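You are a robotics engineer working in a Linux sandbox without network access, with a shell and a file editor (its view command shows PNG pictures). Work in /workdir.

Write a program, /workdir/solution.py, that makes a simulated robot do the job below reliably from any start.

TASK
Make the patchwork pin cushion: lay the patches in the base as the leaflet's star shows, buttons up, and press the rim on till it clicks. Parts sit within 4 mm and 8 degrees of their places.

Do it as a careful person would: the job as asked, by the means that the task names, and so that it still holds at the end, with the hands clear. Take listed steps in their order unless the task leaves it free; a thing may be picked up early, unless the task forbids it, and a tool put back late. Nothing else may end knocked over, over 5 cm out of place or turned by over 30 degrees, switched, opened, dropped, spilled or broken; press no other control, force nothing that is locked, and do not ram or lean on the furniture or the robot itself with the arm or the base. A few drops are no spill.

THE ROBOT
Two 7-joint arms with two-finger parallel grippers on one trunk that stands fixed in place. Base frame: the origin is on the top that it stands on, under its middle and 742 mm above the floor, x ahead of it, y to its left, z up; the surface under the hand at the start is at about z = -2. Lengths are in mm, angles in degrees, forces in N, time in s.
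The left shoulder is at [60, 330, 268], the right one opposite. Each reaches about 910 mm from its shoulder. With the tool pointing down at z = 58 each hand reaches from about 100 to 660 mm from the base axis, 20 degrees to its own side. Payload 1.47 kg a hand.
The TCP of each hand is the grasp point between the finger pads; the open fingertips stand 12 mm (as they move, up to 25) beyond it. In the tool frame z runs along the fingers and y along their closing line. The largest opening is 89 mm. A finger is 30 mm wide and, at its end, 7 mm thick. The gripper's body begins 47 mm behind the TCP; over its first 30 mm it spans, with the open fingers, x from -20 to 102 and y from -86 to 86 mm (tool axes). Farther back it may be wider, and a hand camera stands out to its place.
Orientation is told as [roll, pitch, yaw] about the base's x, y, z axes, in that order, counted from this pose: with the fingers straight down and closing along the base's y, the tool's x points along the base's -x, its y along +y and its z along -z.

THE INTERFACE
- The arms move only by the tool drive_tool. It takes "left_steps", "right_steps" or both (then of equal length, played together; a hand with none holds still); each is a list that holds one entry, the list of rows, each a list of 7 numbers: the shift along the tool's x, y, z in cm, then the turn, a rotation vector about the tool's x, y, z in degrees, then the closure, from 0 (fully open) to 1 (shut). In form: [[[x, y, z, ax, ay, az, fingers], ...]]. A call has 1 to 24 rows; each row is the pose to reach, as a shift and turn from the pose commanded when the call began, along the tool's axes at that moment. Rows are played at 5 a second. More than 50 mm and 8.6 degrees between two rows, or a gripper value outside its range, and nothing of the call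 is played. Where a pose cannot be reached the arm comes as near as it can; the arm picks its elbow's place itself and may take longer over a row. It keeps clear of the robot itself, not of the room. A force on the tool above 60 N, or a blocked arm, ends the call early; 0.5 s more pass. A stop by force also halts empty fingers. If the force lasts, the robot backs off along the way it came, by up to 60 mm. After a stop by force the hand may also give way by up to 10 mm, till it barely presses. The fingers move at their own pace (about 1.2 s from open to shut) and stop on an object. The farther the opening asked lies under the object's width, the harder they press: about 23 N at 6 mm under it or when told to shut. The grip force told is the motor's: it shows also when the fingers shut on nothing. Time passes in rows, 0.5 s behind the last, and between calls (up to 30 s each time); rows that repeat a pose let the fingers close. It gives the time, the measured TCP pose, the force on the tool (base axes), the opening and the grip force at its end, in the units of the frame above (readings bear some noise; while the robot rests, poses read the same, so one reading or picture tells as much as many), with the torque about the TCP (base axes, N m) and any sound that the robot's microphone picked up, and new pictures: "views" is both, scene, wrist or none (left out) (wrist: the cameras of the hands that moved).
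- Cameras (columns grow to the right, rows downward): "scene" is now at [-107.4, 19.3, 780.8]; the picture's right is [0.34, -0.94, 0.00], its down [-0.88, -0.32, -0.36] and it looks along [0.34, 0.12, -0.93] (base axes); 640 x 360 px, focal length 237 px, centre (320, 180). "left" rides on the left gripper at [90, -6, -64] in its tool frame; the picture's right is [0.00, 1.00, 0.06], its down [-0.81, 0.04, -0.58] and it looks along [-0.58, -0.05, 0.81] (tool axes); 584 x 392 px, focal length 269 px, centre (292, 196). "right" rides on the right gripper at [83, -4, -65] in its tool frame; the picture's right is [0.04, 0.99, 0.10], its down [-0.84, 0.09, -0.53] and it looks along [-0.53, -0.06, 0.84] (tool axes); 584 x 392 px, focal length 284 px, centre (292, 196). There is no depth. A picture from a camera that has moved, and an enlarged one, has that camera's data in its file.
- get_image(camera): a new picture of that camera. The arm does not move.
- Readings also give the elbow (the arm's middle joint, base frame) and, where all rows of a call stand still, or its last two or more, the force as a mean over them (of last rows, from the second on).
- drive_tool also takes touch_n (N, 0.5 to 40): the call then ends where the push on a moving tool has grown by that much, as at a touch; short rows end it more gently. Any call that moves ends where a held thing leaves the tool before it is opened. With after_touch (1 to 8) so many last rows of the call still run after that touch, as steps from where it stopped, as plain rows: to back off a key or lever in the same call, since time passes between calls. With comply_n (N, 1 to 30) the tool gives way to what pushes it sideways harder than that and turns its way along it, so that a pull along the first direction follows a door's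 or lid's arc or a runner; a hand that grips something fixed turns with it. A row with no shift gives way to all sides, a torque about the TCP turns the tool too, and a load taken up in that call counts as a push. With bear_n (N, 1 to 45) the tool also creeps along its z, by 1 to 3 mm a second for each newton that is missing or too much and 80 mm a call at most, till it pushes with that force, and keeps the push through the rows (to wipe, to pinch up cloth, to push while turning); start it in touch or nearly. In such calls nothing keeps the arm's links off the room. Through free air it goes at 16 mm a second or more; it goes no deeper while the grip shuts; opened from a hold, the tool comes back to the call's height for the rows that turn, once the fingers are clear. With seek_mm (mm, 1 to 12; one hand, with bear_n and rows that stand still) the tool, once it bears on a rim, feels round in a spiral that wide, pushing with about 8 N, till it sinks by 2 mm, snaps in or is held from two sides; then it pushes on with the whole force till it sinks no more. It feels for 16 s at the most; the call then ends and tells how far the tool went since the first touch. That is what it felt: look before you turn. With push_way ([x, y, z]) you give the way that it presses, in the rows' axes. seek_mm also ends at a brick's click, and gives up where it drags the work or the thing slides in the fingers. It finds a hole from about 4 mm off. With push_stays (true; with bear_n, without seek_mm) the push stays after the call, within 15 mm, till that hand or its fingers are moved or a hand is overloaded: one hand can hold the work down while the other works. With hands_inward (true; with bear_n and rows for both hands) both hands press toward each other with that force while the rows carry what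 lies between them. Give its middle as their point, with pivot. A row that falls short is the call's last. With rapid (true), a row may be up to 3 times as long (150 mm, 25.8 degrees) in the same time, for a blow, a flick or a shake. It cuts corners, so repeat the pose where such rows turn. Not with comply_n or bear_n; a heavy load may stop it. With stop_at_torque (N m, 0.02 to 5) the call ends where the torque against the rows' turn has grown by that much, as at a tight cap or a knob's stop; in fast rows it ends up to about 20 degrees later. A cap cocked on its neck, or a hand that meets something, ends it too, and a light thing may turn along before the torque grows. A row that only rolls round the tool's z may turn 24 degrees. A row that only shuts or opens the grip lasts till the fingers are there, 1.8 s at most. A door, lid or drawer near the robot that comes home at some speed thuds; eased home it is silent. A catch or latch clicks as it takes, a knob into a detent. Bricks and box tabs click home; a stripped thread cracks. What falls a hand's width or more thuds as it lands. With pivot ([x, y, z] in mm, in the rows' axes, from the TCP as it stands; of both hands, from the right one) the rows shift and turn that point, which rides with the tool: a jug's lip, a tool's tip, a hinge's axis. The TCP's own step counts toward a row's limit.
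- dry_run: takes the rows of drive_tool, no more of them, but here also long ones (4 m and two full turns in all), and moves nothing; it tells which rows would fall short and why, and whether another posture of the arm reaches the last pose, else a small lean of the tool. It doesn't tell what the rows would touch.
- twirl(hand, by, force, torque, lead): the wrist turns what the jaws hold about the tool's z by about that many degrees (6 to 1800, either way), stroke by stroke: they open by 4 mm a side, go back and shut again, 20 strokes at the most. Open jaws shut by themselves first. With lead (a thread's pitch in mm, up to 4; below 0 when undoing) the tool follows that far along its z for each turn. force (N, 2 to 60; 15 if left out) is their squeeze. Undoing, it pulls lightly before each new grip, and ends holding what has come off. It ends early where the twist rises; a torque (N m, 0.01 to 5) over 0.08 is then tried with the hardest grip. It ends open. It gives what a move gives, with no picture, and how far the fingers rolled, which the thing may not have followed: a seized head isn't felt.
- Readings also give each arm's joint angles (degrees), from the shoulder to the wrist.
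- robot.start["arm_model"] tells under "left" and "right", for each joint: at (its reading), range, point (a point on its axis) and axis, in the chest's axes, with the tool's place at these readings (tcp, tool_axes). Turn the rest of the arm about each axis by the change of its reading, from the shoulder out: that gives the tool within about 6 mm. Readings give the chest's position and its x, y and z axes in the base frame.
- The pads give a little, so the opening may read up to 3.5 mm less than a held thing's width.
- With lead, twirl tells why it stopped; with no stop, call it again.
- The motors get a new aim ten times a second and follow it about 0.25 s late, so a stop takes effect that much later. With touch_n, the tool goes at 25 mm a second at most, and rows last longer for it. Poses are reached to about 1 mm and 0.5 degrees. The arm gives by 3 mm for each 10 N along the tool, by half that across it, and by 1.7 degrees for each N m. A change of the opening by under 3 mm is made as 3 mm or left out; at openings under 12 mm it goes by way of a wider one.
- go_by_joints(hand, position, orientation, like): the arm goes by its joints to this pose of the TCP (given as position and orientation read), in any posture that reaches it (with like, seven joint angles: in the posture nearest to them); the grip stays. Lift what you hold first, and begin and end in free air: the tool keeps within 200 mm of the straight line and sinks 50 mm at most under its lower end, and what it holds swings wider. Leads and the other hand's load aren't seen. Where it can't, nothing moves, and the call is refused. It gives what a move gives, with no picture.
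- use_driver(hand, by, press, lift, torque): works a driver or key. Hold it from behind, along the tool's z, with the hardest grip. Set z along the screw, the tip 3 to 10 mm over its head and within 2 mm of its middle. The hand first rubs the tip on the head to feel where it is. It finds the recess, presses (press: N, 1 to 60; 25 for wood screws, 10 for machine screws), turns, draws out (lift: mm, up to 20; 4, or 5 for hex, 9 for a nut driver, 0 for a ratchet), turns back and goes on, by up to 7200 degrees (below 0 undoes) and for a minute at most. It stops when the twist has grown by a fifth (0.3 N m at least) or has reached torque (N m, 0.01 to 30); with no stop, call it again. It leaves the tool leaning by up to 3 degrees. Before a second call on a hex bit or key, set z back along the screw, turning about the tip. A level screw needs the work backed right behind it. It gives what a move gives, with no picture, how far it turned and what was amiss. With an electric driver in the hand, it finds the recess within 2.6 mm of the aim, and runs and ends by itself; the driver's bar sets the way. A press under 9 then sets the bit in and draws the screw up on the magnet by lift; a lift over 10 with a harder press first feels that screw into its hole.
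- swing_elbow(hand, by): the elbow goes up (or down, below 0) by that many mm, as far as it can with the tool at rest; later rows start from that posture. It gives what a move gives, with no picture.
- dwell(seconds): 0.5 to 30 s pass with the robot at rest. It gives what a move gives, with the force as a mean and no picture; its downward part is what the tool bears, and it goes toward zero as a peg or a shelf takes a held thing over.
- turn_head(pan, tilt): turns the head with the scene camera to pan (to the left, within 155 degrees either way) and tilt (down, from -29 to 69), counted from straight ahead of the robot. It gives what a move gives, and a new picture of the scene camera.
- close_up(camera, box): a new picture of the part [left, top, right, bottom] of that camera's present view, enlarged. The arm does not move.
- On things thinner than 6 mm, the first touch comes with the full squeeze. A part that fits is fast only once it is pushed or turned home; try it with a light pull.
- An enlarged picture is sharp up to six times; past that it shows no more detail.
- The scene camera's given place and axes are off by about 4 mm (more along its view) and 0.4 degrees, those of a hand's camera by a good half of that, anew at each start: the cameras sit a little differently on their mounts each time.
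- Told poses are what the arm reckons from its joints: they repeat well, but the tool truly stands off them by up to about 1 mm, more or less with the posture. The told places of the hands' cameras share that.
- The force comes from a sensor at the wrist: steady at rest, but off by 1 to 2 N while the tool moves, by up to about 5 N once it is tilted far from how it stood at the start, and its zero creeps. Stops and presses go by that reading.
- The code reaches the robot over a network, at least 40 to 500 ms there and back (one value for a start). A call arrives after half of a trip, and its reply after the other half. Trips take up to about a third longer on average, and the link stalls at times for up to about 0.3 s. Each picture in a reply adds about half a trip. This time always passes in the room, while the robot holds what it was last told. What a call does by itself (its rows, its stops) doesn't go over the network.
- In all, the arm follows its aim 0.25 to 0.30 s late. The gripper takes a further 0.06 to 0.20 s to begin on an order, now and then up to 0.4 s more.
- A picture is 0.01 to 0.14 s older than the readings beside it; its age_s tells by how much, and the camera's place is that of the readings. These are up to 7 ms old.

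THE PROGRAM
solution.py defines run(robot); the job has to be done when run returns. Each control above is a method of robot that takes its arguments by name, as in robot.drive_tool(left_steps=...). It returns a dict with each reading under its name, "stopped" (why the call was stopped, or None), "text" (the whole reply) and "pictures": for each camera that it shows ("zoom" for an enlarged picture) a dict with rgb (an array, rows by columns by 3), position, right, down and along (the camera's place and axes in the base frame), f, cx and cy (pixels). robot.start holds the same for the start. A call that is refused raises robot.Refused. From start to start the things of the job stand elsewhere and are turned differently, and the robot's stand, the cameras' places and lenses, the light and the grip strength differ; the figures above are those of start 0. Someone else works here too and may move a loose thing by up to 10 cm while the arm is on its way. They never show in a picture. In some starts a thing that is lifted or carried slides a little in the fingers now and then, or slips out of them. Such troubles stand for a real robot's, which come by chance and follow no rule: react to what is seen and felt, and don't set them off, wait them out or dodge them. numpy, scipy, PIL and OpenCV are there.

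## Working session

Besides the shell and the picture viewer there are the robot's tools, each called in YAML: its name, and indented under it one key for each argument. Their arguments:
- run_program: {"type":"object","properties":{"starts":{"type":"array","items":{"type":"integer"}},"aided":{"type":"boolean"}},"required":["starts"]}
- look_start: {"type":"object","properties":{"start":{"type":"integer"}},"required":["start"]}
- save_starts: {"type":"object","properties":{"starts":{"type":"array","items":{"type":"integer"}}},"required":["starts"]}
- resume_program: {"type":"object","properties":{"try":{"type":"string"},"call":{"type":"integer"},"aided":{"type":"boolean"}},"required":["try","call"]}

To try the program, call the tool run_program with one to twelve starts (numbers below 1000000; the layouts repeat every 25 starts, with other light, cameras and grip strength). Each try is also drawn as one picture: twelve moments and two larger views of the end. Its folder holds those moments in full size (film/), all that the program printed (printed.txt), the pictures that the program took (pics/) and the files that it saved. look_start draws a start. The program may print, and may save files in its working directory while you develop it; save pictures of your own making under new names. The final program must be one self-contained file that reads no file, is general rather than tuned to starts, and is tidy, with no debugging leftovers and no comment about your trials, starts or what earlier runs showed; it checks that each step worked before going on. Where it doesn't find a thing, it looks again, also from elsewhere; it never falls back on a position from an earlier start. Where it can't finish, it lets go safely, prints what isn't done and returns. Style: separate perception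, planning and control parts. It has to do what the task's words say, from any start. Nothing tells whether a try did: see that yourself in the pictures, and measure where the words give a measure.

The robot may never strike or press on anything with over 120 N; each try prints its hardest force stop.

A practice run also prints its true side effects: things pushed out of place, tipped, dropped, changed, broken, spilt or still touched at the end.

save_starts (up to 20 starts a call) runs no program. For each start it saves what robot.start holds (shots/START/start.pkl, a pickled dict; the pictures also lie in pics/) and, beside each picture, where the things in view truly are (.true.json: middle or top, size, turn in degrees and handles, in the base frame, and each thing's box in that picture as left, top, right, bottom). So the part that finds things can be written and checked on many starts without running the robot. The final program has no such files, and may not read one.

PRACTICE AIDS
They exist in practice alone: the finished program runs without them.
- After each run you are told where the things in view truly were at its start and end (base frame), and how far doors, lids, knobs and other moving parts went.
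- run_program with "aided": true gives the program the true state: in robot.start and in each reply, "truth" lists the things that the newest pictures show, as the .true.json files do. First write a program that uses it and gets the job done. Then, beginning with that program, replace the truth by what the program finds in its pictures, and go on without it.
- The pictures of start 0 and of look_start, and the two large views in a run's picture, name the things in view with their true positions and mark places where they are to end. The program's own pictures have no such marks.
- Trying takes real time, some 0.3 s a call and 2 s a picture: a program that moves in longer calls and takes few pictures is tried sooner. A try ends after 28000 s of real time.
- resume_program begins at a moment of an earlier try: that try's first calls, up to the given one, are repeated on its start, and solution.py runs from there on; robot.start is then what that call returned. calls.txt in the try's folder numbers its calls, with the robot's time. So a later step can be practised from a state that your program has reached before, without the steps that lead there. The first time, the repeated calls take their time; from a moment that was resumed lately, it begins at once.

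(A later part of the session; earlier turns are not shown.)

View /workdir/dev/scenes0.png

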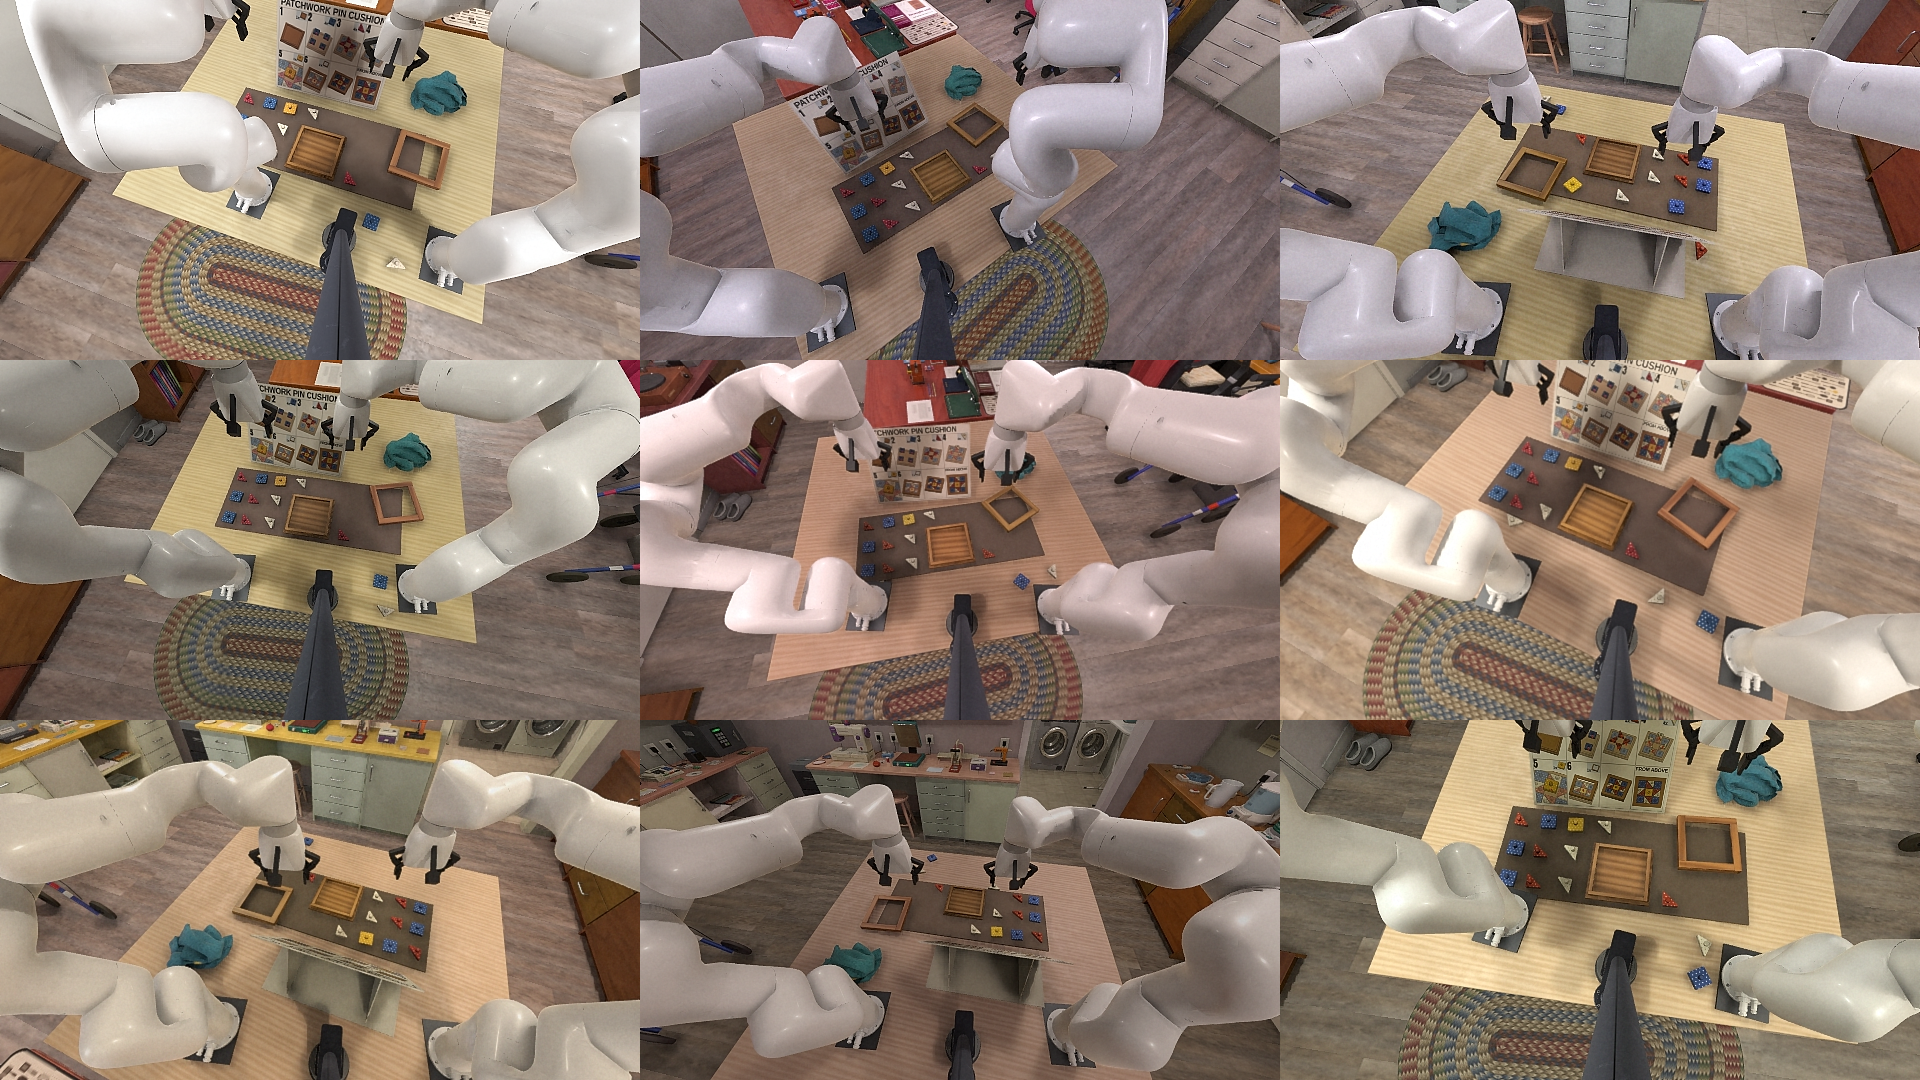

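View /workdir/dev/scenes9.png

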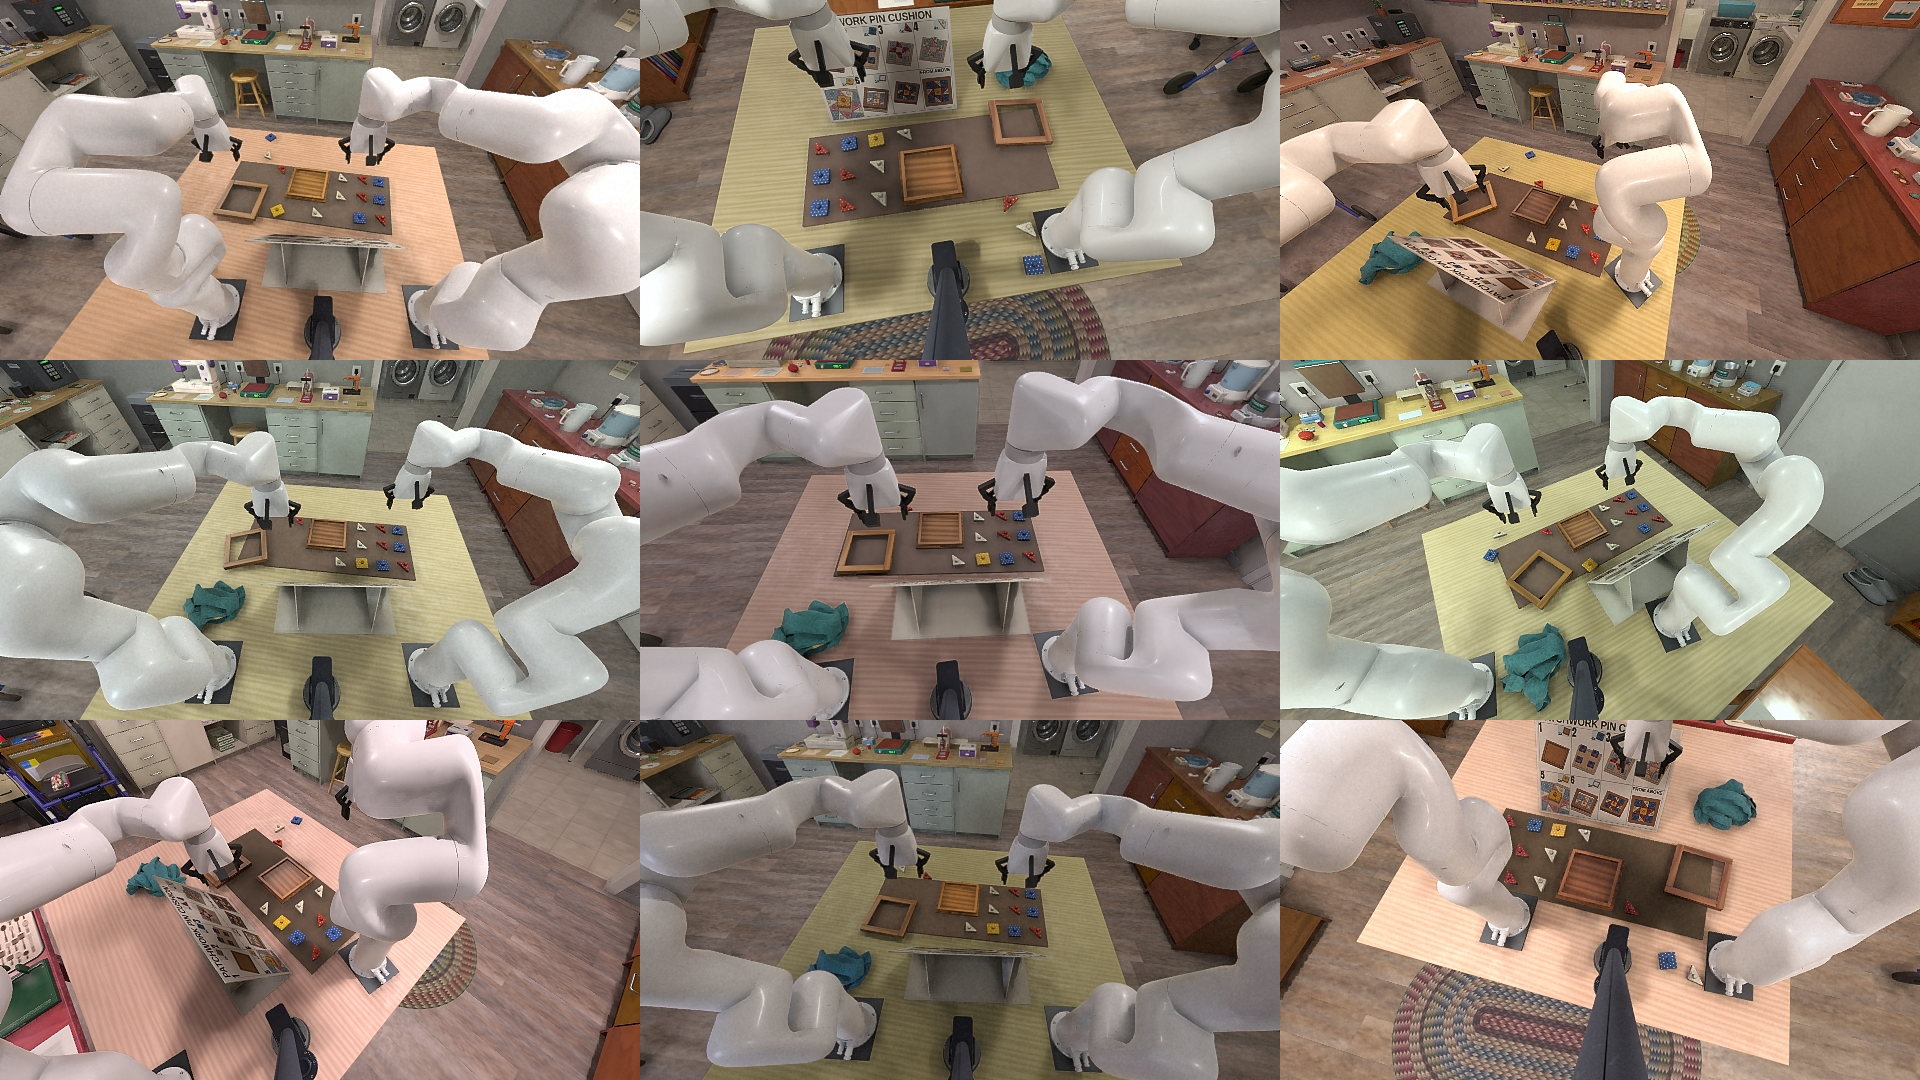

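View /workdir/dev/scenes18.png

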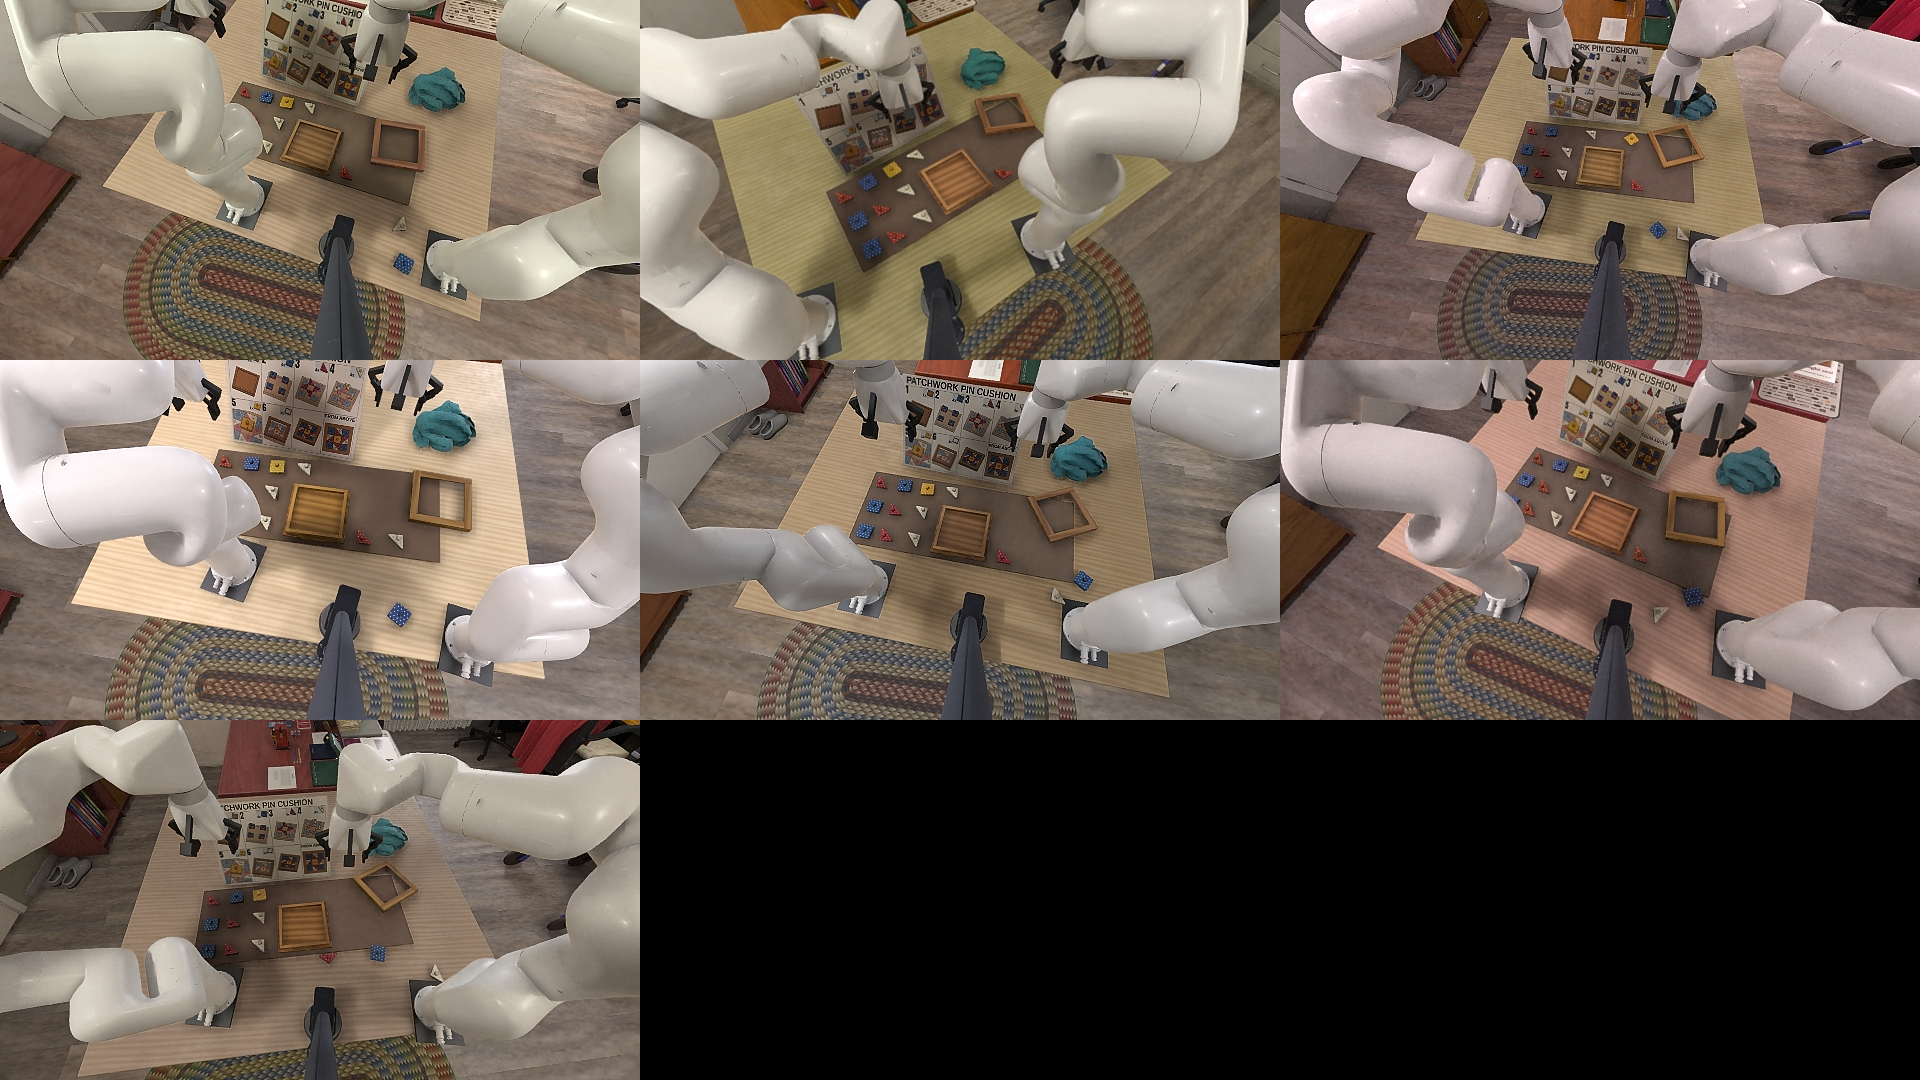

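```bash
cd /workdir; cat > dev/lay2.py <<'E'
import json,glob,pickle
import numpy as np, cv2
import matplotlib
E
python3 -c "import matplotlib; print(matplotlib.__version__)"; python3 -c "import torch"; python3 -c "import sklearn"; python3 -c "import mujoco"; pip list 2>/dev/null | head -40; which gcc g++
cat > dev/lay2.py <<'E'
import json,glob,pickle
import numpy as np, cv2
tiles=[]
for s in range(25):
    th={}
    for c in ['scene','left','right']:
        for t in json.load(open(f'shots/{s}/pics/000_{c}.true.json'))['things']:
            th[(t['name'],tuple(t.get('centre',t.get('top',[]))))]=t
    im=np.full((330,380,3),255,np.uint8)
    def P(x,y): return (int(190-y*0.27),int(290-x*0.27))
    for y in (330,-330): cv2.circle(im,P(60,y),17,(0,0,0),1); cv2.circle(im,P(60,y),int(700*.27),(200,200,200),1)
    out=[]
    for k,t in th.items():
        c=t['centre']
        if 'size' not in t: cv2.circle(im,P(*c[:2]),25,(150,150,0),1); continue
        a=np.radians(t['yaw']); R=np.array([[np.cos(a),-np.sin(a)],[np.sin(a),np.cos(a)]])
        pts=np.array([[1,1],[1,-1],[-1,-1],[-1,1]])*np.array(t['size'][:2])/2
        pts=pts@R.T+c[:2]
        col={'squ':(255,0,0),'thr':(0,0,255),'cus':(0,150,255),'pin':(0,150,0),'wei':(0,70,140)}.get(t['name'][:3],(100,100,100))
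        cv2.polylines(im,[np.array([P(*p) for p in pts])],True,col,1)
        if 'patch' in t['name'] or 'rim' in t['name']:
            r=min(np.hypot(c[0]-60,c[1]-330),np.hypot(c[0]-60,c[1]+330))
            if r>640 or r<230 or t['tilt']: out.append((t['name'][:3],c,t['yaw'],t['tilt'],int(r)))
    print(s,sum('patch' in k[0] for k in th),out, set(k[0] for k in th)-{'square patch','three-cornered patch','cushion rim','pin cushion leaflet','brown project board','weighted cushion base','teal t-shirt'})
    cv2.putText(im,str(s),(5,20),0,0.7,(0,0,0),2); cv2.rectangle(im,(0,0),(379,329),(0,0,0))
    tiles.append(im)
cv2.imwrite('dev/lay.png',np.vstack([np.hstack(tiles[i:i+5]) for i in range(0,25,5)]))
E
python3 dev/lay2.py
```

```text
0 10 [('thr', [-9.0, -188.0, 7.0], 148.0, 0, 157)] set()
1 12 [] set()
2 13 [('squ', [864.0, 228.0, 6.0], -107.0, 0, 810), ('thr', [687.0, 120.0, 10.0], 80.0, 0, 661), ('thr', [258.0, -273.0, 2.0], 41.0, 0, 206), ('thr', [927.0, 301.0, 2.0], -23.0, 0, 867)] set()
3 13 [('squ', [70.0, -204.0, 9.0], -11.0, 0, 126), ('thr', [279.0, 323.0, 13.0], -92.0, 0, 219), ('thr', [-36.0, -216.0, 5.0], -56.0, 0, 149)] set()
4 13 [('squ', [180.0, 359.0, 13.0], -84.0, 0, 123), ('squ', [151.0, -221.0, 5.0], -132.0, 0, 141), ('squ', [279.0, 377.0, 13.0], -83.0, 0, 223), ('thr', [190.0, 285.0, 9.0], -76.0, 0, 137), ('thr', [288.0, 303.0, 9.0], -75.0, 0, 229), ('thr', [213.0, 193.0, 9.0], 96.0, 0, 205), ('thr', [192.0, -341.0, 1.0], -140.0, 0, 132)] set()
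5 13 [('squ', [109.0, -218.0, 12.0], -105.0, 0, 122), ('thr', [229.0, 395.0, 8.0], -56.0, 0, 181)] set()
6 13 [('squ', [919.0, 184.0, 7.0], 160.0, 0, 871), ('thr', [853.0, 323.0, 3.0], 2.0, 0, 793)] set()
7 13 [('squ', [887.0, 228.0, 11.0], -53.0, 0, 833), ('thr', [680.0, -121.0, 7.0], 126.0, 0, 654), ('thr', [770.0, 274.0, 7.0], -74.0, 0, 712), ('cus', [478.0, 371.0, 15.0], -93.0, 3, 420)] set()
8 13 [('squ', [165.0, 364.0, 12.0], -87.0, 0, 110), ('squ', [33.0, -214.0, 4.0], -54.0, 0, 119), ('squ', [264.0, 377.0, 12.0], -86.0, 0, 209), ('thr', [171.0, 290.0, 8.0], -79.0, 0, 117), ('thr', [270.0, 303.0, 8.0], -78.0, 0, 211), ('thr', [189.0, 197.0, 8.0], 93.0, 0, 185), ('thr', [122.0, -217.0, 0.0], 73.0, 0, 128)] set()
9 13 [('squ', [900.0, 314.0, 6.0], 139.0, 0, 840), ('thr', [753.0, 302.0, 2.0], -116.0, 0, 693)] set()
10 13 [('squ', [251.0, 327.0, 15.0], -95.0, 0, 191), ('squ', [-1.0, -224.0, 7.0], 86.0, 0, 122), ('thr', [246.0, 253.0, 11.0], -87.0, 0, 201), ('thr', [180.0, -206.0, 3.0], 168.0, 0, 172), ('thr', [96.0, -231.0, 3.0], 96.0, 0, 105), ('cus', [447.0, -304.0, 11.0], -5.0, 3, 387)] set()
11 13 [('squ', [906.0, -355.0, 6.0], -93.0, 0, 846), ('squ', [246.0, -341.0, 14.0], 27.0, 0, 186), ('thr', [190.0, -258.0, 10.0], 27.0, 0, 148), ('thr', [890.0, -189.0, 2.0], -72.0, 0, 841), ('cus', [756.0, 4.0, 11.0], -9.0, 0, 768)] set()
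12 13 [('squ', [793.0, 200.0, 10.0], -134.0, 0, 744), ('thr', [686.0, 114.0, 14.0], 86.0, 0, 662), ('thr', [865.0, 316.0, 6.0], 98.0, 0, 805), ('cus', [523.0, 335.0, 14.0], -78.0, 5, 463)] set()
13 13 [('squ', [890.0, 205.0, 12.0], 157.0, 0, 839), ('thr', [716.0, 113.0, 7.0], -81.0, 0, 690), ('thr', [805.0, 233.0, 7.0], -135.0, 0, 751)] set()
14 13 [('squ', [519.0, 260.0, 10.0], 141.0, 11, 464)] set()
15 13 [('squ', [219.0, -387.0, 15.0], 7.0, 0, 168), ('squ', [838.0, -504.0, 7.0], 36.0, 0, 797), ('squ', [200.0, -289.0, 15.0], 8.0, 0, 145), ('thr', [740.0, -353.0, 3.0], 64.0, 0, 680), ('thr', [175.0, -192.0, 11.0], 8.0, 0, 179), ('thr', [274.0, -279.0, 11.0], 16.0, 0, 219), ('thr', [840.0, -397.0, 3.0], 144.0, 0, 782), ('cus', [742.0, -73.0, 12.0], -166.0, 0, 728)] set()
16 13 [('squ', [879.0, 373.0, 9.0], -18.0, 0, 820), ('thr', [716.0, 194.0, 5.0], -95.0, 0, 669), ('thr', [765.0, 329.0, 5.0], -134.0, 0, 705)] set()
17 13 [('squ', [189.0, 438.0, 12.0], -97.0, 0, 168), ('squ', [29.0, -155.0, 4.0], 16.0, 0, 177), ('thr', [181.0, 364.0, 8.0], -89.0, 0, 125), ('thr', [281.0, 359.0, 8.0], -88.0, 0, 222), ('thr', [183.0, 269.0, 8.0], 83.0, 0, 137), ('thr', [4.0, -233.0, 0.0], -102.0, 0, 112)] set()
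18 13 [('squ', [15.0, -206.0, 8.0], -106.0, 0, 131), ('thr', [252.0, 425.0, 12.0], -87.0, 0, 214), ('thr', [257.0, 331.0, 12.0], 85.0, 0, 197), ('thr', [126.0, -178.0, 4.0], 21.0, 0, 165)] set()
19 11 [('squ', [191.0, 145.0, 20.0], -80.0, 0, 226), ('cus', [535.0, -413.0, 17.0], 82.0, 4, 482)] set()
20 13 [('squ', [206.0, 420.0, 12.0], -87.0, 0, 171), ('squ', [111.0, -150.0, 4.0], 54.0, 0, 187), ('thr', [211.0, 346.0, 8.0], -79.0, 0, 151), ('thr', [229.0, 253.0, 8.0], 93.0, 0, 185), ('thr', [116.0, -233.0, 0.0], -86.0, 0, 112)] set()
21 11 [('squ', [69.0, -145.0, 8.0], -113.0, 0, 185), ('thr', [208.0, 297.0, 11.0], 95.0, 0, 151)] set()
22 13 [('squ', [228.0, 397.0, 20.0], -93.0, 0, 180), ('squ', [205.0, -322.0, 14.0], -30.0, 8, 145), ('thr', [225.0, 322.0, 16.0], -85.0, 0, 165), ('thr', [233.0, 228.0, 16.0], 87.0, 0, 200), ('thr', [141.0, -244.0, 8.0], -98.0, 0, 118), ('cus', [432.0, -243.0, 17.0], 120.0, 4, 382)] set()
23 13 [('squ', [158.0, -195.0, 6.0], -66.0, 11, 166), ('thr', [90.0, -105.0, -1.0], -166.0, 0, 226)] set()
24 12 [('squ', [187.0, 392.0, 11.0], -84.0, 0, 141), ('squ', [219.0, -169.0, 5.0], -7.0, 11, 226), ('thr', [197.0, 318.0, 7.0], -76.0, 0, 137), ('thr', [219.0, 226.0, 7.0], 96.0, 0, 189), ('thr', [163.0, -344.0, -1.0], -119.0, 0, 103), ('cus', [499.0, -211.0, 7.0], -52.0, 4, 454)] set()Traceback (most recent call last):
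  File "<string>", line 1, in <module>
    import matplotlib; print(matplotlib.__version__)
    ^^^^^^^^^^^^^^^^^
ModuleNotFoundError: No module named 'matplotlib'
Traceback (most recent call last):
  File "<string>", line 1, in <module>
    import torch
ModuleNotFoundError: No module named 'torch'
Traceback (most recent call last):
  File "<string>", line 1, in <module>
    import sklearn
ModuleNotFoundError: No module named 'sklearn'
which: no gcc in (/usr/local/sbin:/usr/local/bin:/usr/sbin:/usr/bin:/sbin:/bin)
which: no g++ in (/usr/local/sbin:/usr/local/bin:/usr/sbin:/usr/bin:/sbin:/bin)
```

View /workdir/dev/lay.png

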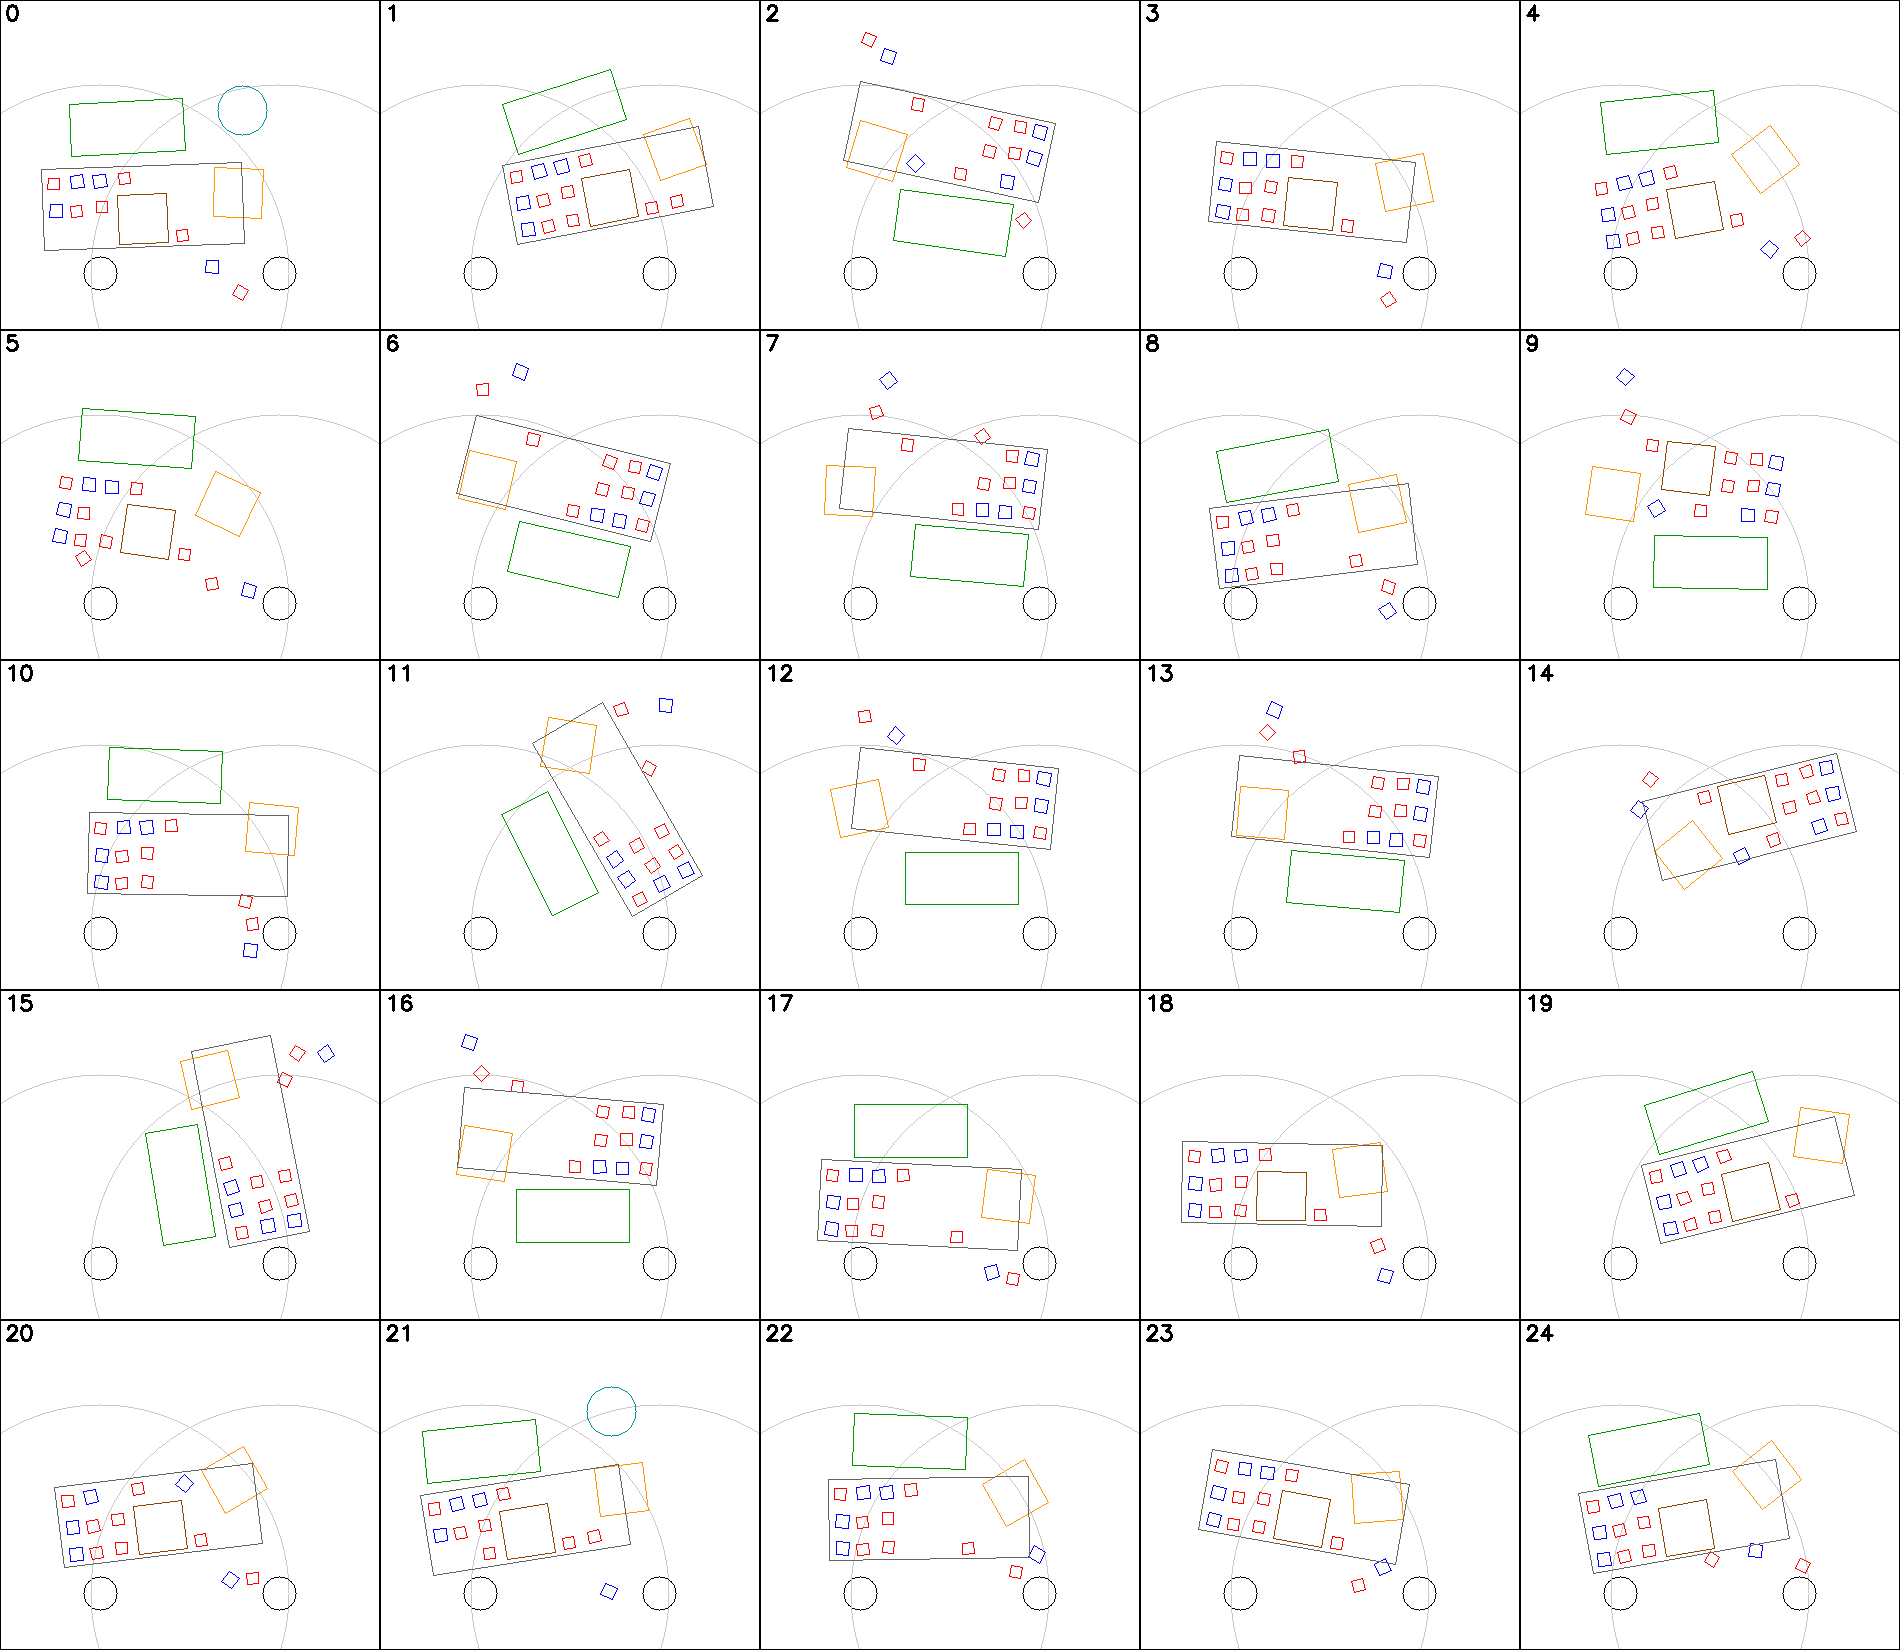

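```bash
cd /workdir; cat > solution.py <<'E'
import numpy as np, cv2, json
from scipy.spatial.transform import Rotation as Rot
R0=np.diag([-1.,1,-1])
def ori(rpy): return Rot.from_euler('xyz',rpy,degrees=True).as_matrix()@R0
class H:
    def __init__(s,robot):
        s.r=robot; s.last=robot.start
        s.p={h:np.array(robot.start[h+'_position']) for h in('left','right')}
        s.R={h:ori(robot.start[h+'_orientation']) for h in('left','right')}
        s.g={'left':0,'right':0}
    def go(s,h,p,R=None,g=None,step=45,**kw):
        R=s.R[h] if R is None else R
        if g is not None: s.g[h]=g
        while True:
            d=s.R[h].T@(np.array(p)-s.p[h]); w=Rot.from_matrix(s.R[h].T@R).as_rotvec(degrees=True)
            n=int(max(1,np.ceil(np.linalg.norm(d)/step),np.ceil(np.linalg.norm(w)/8)))
            m=min(n,23)
            rows=[[*(d*i/n/10),*(w*i/n),s.g[h]] for i in range(1,m+1)]; rows.append(rows[-1])
            r=s.r.drive_tool(**{h+'_steps':[[[float(x) for x in r] for r in rows]]},**(kw if m==n else {}))
            s.p[h]=s.p[h]+s.R[h]@d*m/n; s.R[h]=s.R[h]@Rot.from_rotvec(w*m/n,degrees=True).as_matrix()
            s.last=r
            if r['stopped']: s.p[h]=np.array(r[h+'_position']); s.R[h]=ori(r[h+'_orientation']); return r
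            if m==n: return r
def run(robot):
    h=H(robot)
    print(robot.start.get('truth'))
    r=h.go('right',[350,-100,300]); print(r['text'])
    r=h.go('left',[350,330,300],ori([0,-25,0]),views='both'); print(r['text'])
    r=robot.turn_head(pan=15,tilt=50)
    r=h.go('left',[300,560,350],ori([0,0,0]),views='scene')
    pic=r['pictures']['scene']
    def px(P):
        d=np.array(P)-pic['position']; z=d@pic['along']
        return pic['cx']+pic['f']*(d@pic['right'])/z, pic['cy']+pic['f']*(d@pic['down'])/z
    for P,w in (([602,233,131],80),([620,330,180],40),([620,130,180],40),([560,330,60],40),([560,130,60],40),([263,174,17],50),([360,-179,16],50)):
        u,v=px(P)
        r=robot.close_up(camera='scene',box=[int(u-w),int(v-w*.8),int(u+w),int(v+w*.8)])
        print(r['text'], {k:(v if k!='rgb' else v.shape) for k,v in r['pictures']['zoom'].items()})
    print(r.keys())
E
```

```text
(no output)
```

run_program:
  starts: [0]
  aided: true

```text
start 0: the program ran to its end; ended at 9 s after 11 calls; force stops 0; side effects: none; picture: runs/003_start0/film.png
truly, at the start (base frame, mm): square patch middle [403.0, 333.0, 19.0], turned -82.0 degrees; square patch middle [401.0, 418.0, 19.0], turned -83.0 degrees; square patch middle [86.0, -82.0, 11.0], turned -93.0 degrees; square patch middle [293.0, 495.0, 19.0], turned -91.0 degrees; three-cornered patch middle [201.0, 28.0, 15.0], turned -86.0 degrees; three-cornered patch middle [392.0, 505.0, 15.0], turned -91.0 degrees; three-cornered patch middle [291.0, 420.0, 15.0], turned -83.0 degrees; three-cornered patch middle [-9.0, -188.0, 7.0], turned 148.0 degrees; three-cornered patch middle [307.0, 327.0, 15.0], turned 90.0 degrees; three-cornered patch middle [413.0, 243.0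, 15.0], turned 96.0 degrees; cushion rim middle [360.0, -179.0, 16.0], turned -92.0 degrees; pin cushion leaflet middle [602.0, 233.0, 131.0], turned -87.0 degrees; brown project board middle [308.0, 175.0, 2.0], turned -88.0 degrees; weighted cushion base middle [263.0, 174.0, 17.0], turned -88.0 degrees; teal t-shirt middle [664.0, -195.0, 26.0], its own corners (two of the hem, then the upper outer ends) [[600.0, -179.0, 0.0], [632.0, -265.0, 0.0], [663.0, -291.0, -1.0], [617.0, -114.0, -1.0]], the middle of its top edge [764.0, -213.0, 0.0], 20% lying open
truly, at the end (base frame, mm): square patch middle [403.0, 333.0, 19.0], turned -82.0 degrees; square patch middle [401.0, 418.0, 19.0], turned -83.0 degrees; square patch middle [86.0, -82.0, 11.0], turned -93.0 degrees; square patch middle [293.0, 495.0, 19.0], turned -91.0 degrees; three-cornered patch middle [201.0, 28.0, 15.0], turned -86.0 degrees; three-cornered patch middle [392.0, 505.0, 15.0], turned -91.0 degrees; three-cornered patch middle [201.0, 323.0, 15.0], turned 88.0 degrees; three-cornered patch middle [307.0, 327.0, 15.0], turned 90.0 degrees; three-cornered patch middle [413.0, 243.0, 15.0], turned 96.0 degrees; cushion rim middle [360.0, -179.0, 16.0], turned -92.0 degrees; weighted cushion base middle [263.0, 174.0, 17.0], turned -88.0 degrees; brown project board middle [308.0, 175.0, 2.0], turned -88.0 degrees; teal t-shirt middle [664.0, -195.0, 26.0], its own corners (two of the hem, then the upper outer ends) [[600.0, -179.0, 0.0], [632.0, -265.0, 0.0], [663.0, -291.0, -1.0], [617.0, -114.0, -1.0]], the middle of its top edge [764.0, -213.0, 0.0], 20% lying open
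force: 0.0
right_joint angles: [29.4, -21.4, 7.6, 126.1, 2.9, 75.1, -144.3]
right_elbow: [5.9, -352.8, 560.2]
left joints allow a turn about the tool's z of: [360.0, -30.0]
chest position: [-0.0, 0.0, 268.0]
chest axes: [[1.0, 0.0, 0.0], [0.0, 1.0, 0.0], [0.0, 0.0, 1.0]]
head pan, tilt: [20.1, 69.0]
2.81 times; it has an f, cx and cy of its own {'position': array([-85. ,  20.2, 803.1]), 'right': array([ 0.2589, -0.9659,  0.    ]), 'down': array([-0.7408, -0.1985, -0.6417]), 'along': array([ 0.6198,  0.1661, -0.7669]), 'f': 667.2, 'cx': 339.7, 'cy': 264.4, 'age_s': 0.03, 'rgb': (360, 640, 3)}
5.63 times; it has an f, cx and cy of its own {'position': array([-85. ,  20.2, 803.1]), 'right': array([ 0.2589, -0.9659,  0.    ]), 'down': array([-0.7408, -0.1985, -0.6417]), 'along': array([ 0.6198,  0.1661, -0.7669]), 'f': 1334.3, 'cx': 483.1, 'cy': 438.8, 'age_s': 0.027, 'rgb': (360, 640, 3)}
5.63 times; it has an f, cx and cy of its own {'position': array([-85. ,  20.2, 803.1]), 'right': array([ 0.2589, -0.9659,  0.    ]), 'down': array([-0.7408, -0.1985, -0.6417]), 'along': array([ 0.6198,  0.1661, -0.7669]), 'f': 1334.3, 'cx': 213.1, 'cy': 388.1, 'age_s': 0.036, 'rgb': (360, 640, 3)}
5.63 times; it has an f, cx and cy of its own {'position': array([-85. ,  20.2, 803.1]), 'right': array([ 0.2589, -0.9659,  0.    ]), 'down': array([-0.7408, -0.1985, -0.6417]), 'along': array([ 0.6198,  0.1661, -0.7669]), 'f': 1334.3, 'cx': 494.4, 'cy': 264.4, 'age_s': 0.023, 'rgb': (360, 640, 3)}
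5.63 times; it has an f, cx and cy of its own {'position': array([-85. ,  20.2, 803.1]), 'right': array([ 0.2589, -0.9659,  0.    ]), 'down': array([-0.7408, -0.1985, -0.6417]), 'along': array([ 0.6198,  0.1661, -0.7669]), 'f': 1334.3, 'cx': 241.2, 'cy': 213.8, 'age_s': 0.052, 'rgb': (360, 640, 3)}
4.50 times; it has an f, cx and cy of its own {'position': array([-85. ,  20.2, 803.1]), 'right': array([ 0.2589, -0.9659,  0.    ]), 'down': array([-0.7408, -0.1985, -0.6417]), 'along': array([ 0.6198,  0.1661, -0.7669]), 'f': 1067.5, 'cx': 396.5, 'cy': -90.0, 'age_s': 0.049, 'rgb': (360, 640, 3)}
4.50 times; it has an f, cx and cy of its own {'position': array([-85. ,  20.2, 803.1]), 'right': array([ 0.2589, -0.9659,  0.    ]), 'down': array([-0.7408, -0.1985, -0.6417]), 'along': array([ 0.6198,  0.1661, -0.7669]), 'f': 1067.5, 'cx': -67.0, 'cy': -90.0, 'age_s': 0.025, 'rgb': (360, 640, 3)}
dict_keys(['stopped', 'text', '4.50 times; it has an f, cx and cy of its own', 'truth', 'pictures'])
```

```bash
cd /workdir; ls runs/003_start0 runs/003_start0/pics; cat runs/003_start0/calls.txt | cut -c1-200; sed -n 2,42p runs/003_start0/printed.txt | cut -c1-200
cat > dev/mont.py <<'E'
import sys,cv2,numpy as np
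out=sys.argv[1]; nc=int(sys.argv[2]); fs=sys.argv[3:]
ims=[cv2.imread(f) for f in fs]
H=max(i.shape[0] for i in ims); W=max(i.shape[1] for i in ims)
T=[]
for f,i in zip(fs,ims):
    t=np.zeros((H,W,3),np.uint8); t[:i.shape[0],:i.shape[1]]=i; cv2.putText(t,f.split('/')[-1][:-4],(4,14),0,0.45,(0,255,0),1); T.append(t)
while len(T)%nc: T.append(T[0]*0)
cv2.imwrite(out,np.vstack([np.hstack(T[i:i+nc]) for i in range(0,len(T),nc)]))
E
python3 dev/mont.py dev/m.png 3 runs/003_start0/pics/*zoom*.png runs/003_start0/pics/00[1-3]_left.png
```

```text
runs/003_start0:
calls.txt
film
film.png
pics
printed.txt
solution.py

runs/003_start0/pics:
000_left.json
000_left.png
000_right.json
000_right.png
000_scene.json
000_scene.png
002_left.json
002_left.png
002_scene.json
002_scene.png
003_scene.json
003_scene.png
004_scene.json
004_scene.png
005_zoom.json
005_zoom.png
006_zoom.json
006_zoom.png
007_zoom.json
007_zoom.png
008_zoom.json
008_zoom.png
009_zoom.json
009_zoom.png
010_zoom.json
010_zoom.png
011_zoom.json
011_zoom.png
1 1.7 s drive_tool
2 3.4 s drive_tool
3 4.9 s turn_head
4 7.2 s drive_tool
5 7.7 s close_up
6 7.9 s close_up
7 8.1 s close_up
8 8.3 s close_up
9 8.6 s close_up
10 8.8 s close_up
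11 9.0 s close_up
time: 1.7
left_position: [349.7, 442.5, 354.0]
left_orientation: [-0.1, -0.1, 0.0]
left_wrist_force: [0.2, 0.0, 0.1]
left_wrist_torque: [0.01, 0.02, 0.0]
left_opening: 88.7
left_grip_force: 0.1
left_joint angles: [-47.3, -34.5, 18.0, 125.5, 10.3, 87.7, 147.4]
left_elbow: [-12.8, 227.1, 537.8]
right_position: [350.3, -99.9, 300.1]
right_orientation: [0.1, -0.1, 0.0]
right_wrist_force: [0.1, 0.1, -0.1]
right_wrist_torque: [-0.01, 0.02, 0.01]
right_opening: 88.7
right_grip_force: 0.0
right_joint angles: [29.4, -21.4, 7.6, 126.1, 2.9, 75.0, -144.3]
right_elbow: [5.9, -352.8, 560.2]
right joints allow a turn about the tool's z of: [360.0, -30.0]
chest position: [-0.0, 0.0, 268.0]
chest axes: [[1.0, -0.0001, 0.0], [0.0001, 1.0, 0.0], [0.0, 0.0, 1.0]]
head pan, tilt: [20.1, 69.0]
time: 3.4
left_position: [349.8, 330.4, 299.9]
left_orientation: [0.1, -24.8, 0.0]
left_wrist_force: [0.2, 0.1, 0.0]
left_wrist_torque: [-0.02, 0.02, -0.02]
left_opening: 88.7
left_grip_force: 0.0
left_joint angles: [-34.3, -67.2, 22.4, 156.1, 31.8, 67.2, 152.3]
left_elbow: [-135.8, 171.9, 425.9]
right_position: [350.2, -100.1, 300.1]
right_orientation: [0.0, 0.0, 0.0]
right_wrist_force: [0.1, 0.1, 0.0]
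right_wrist_torque: [-0.03, 0.02, 0.01]
right_opening: 88.7
right_grip_force: 0.0
right_joint angles: [29.4, -21.4, 7.6, 126.1, 2.9, 75.1, -144.3]
right_elbow: [5.9, -352.8, 560.2]
left joints allow a turn about the tool's z of: [360.0, -30.0]
chest position: [-0.0, 0.0, 268.0]
chest axes: [[1.0, 0.0, 0.0], [0.0, 1.0, 0.0], [0.0, 0.0, 1.0]]
```

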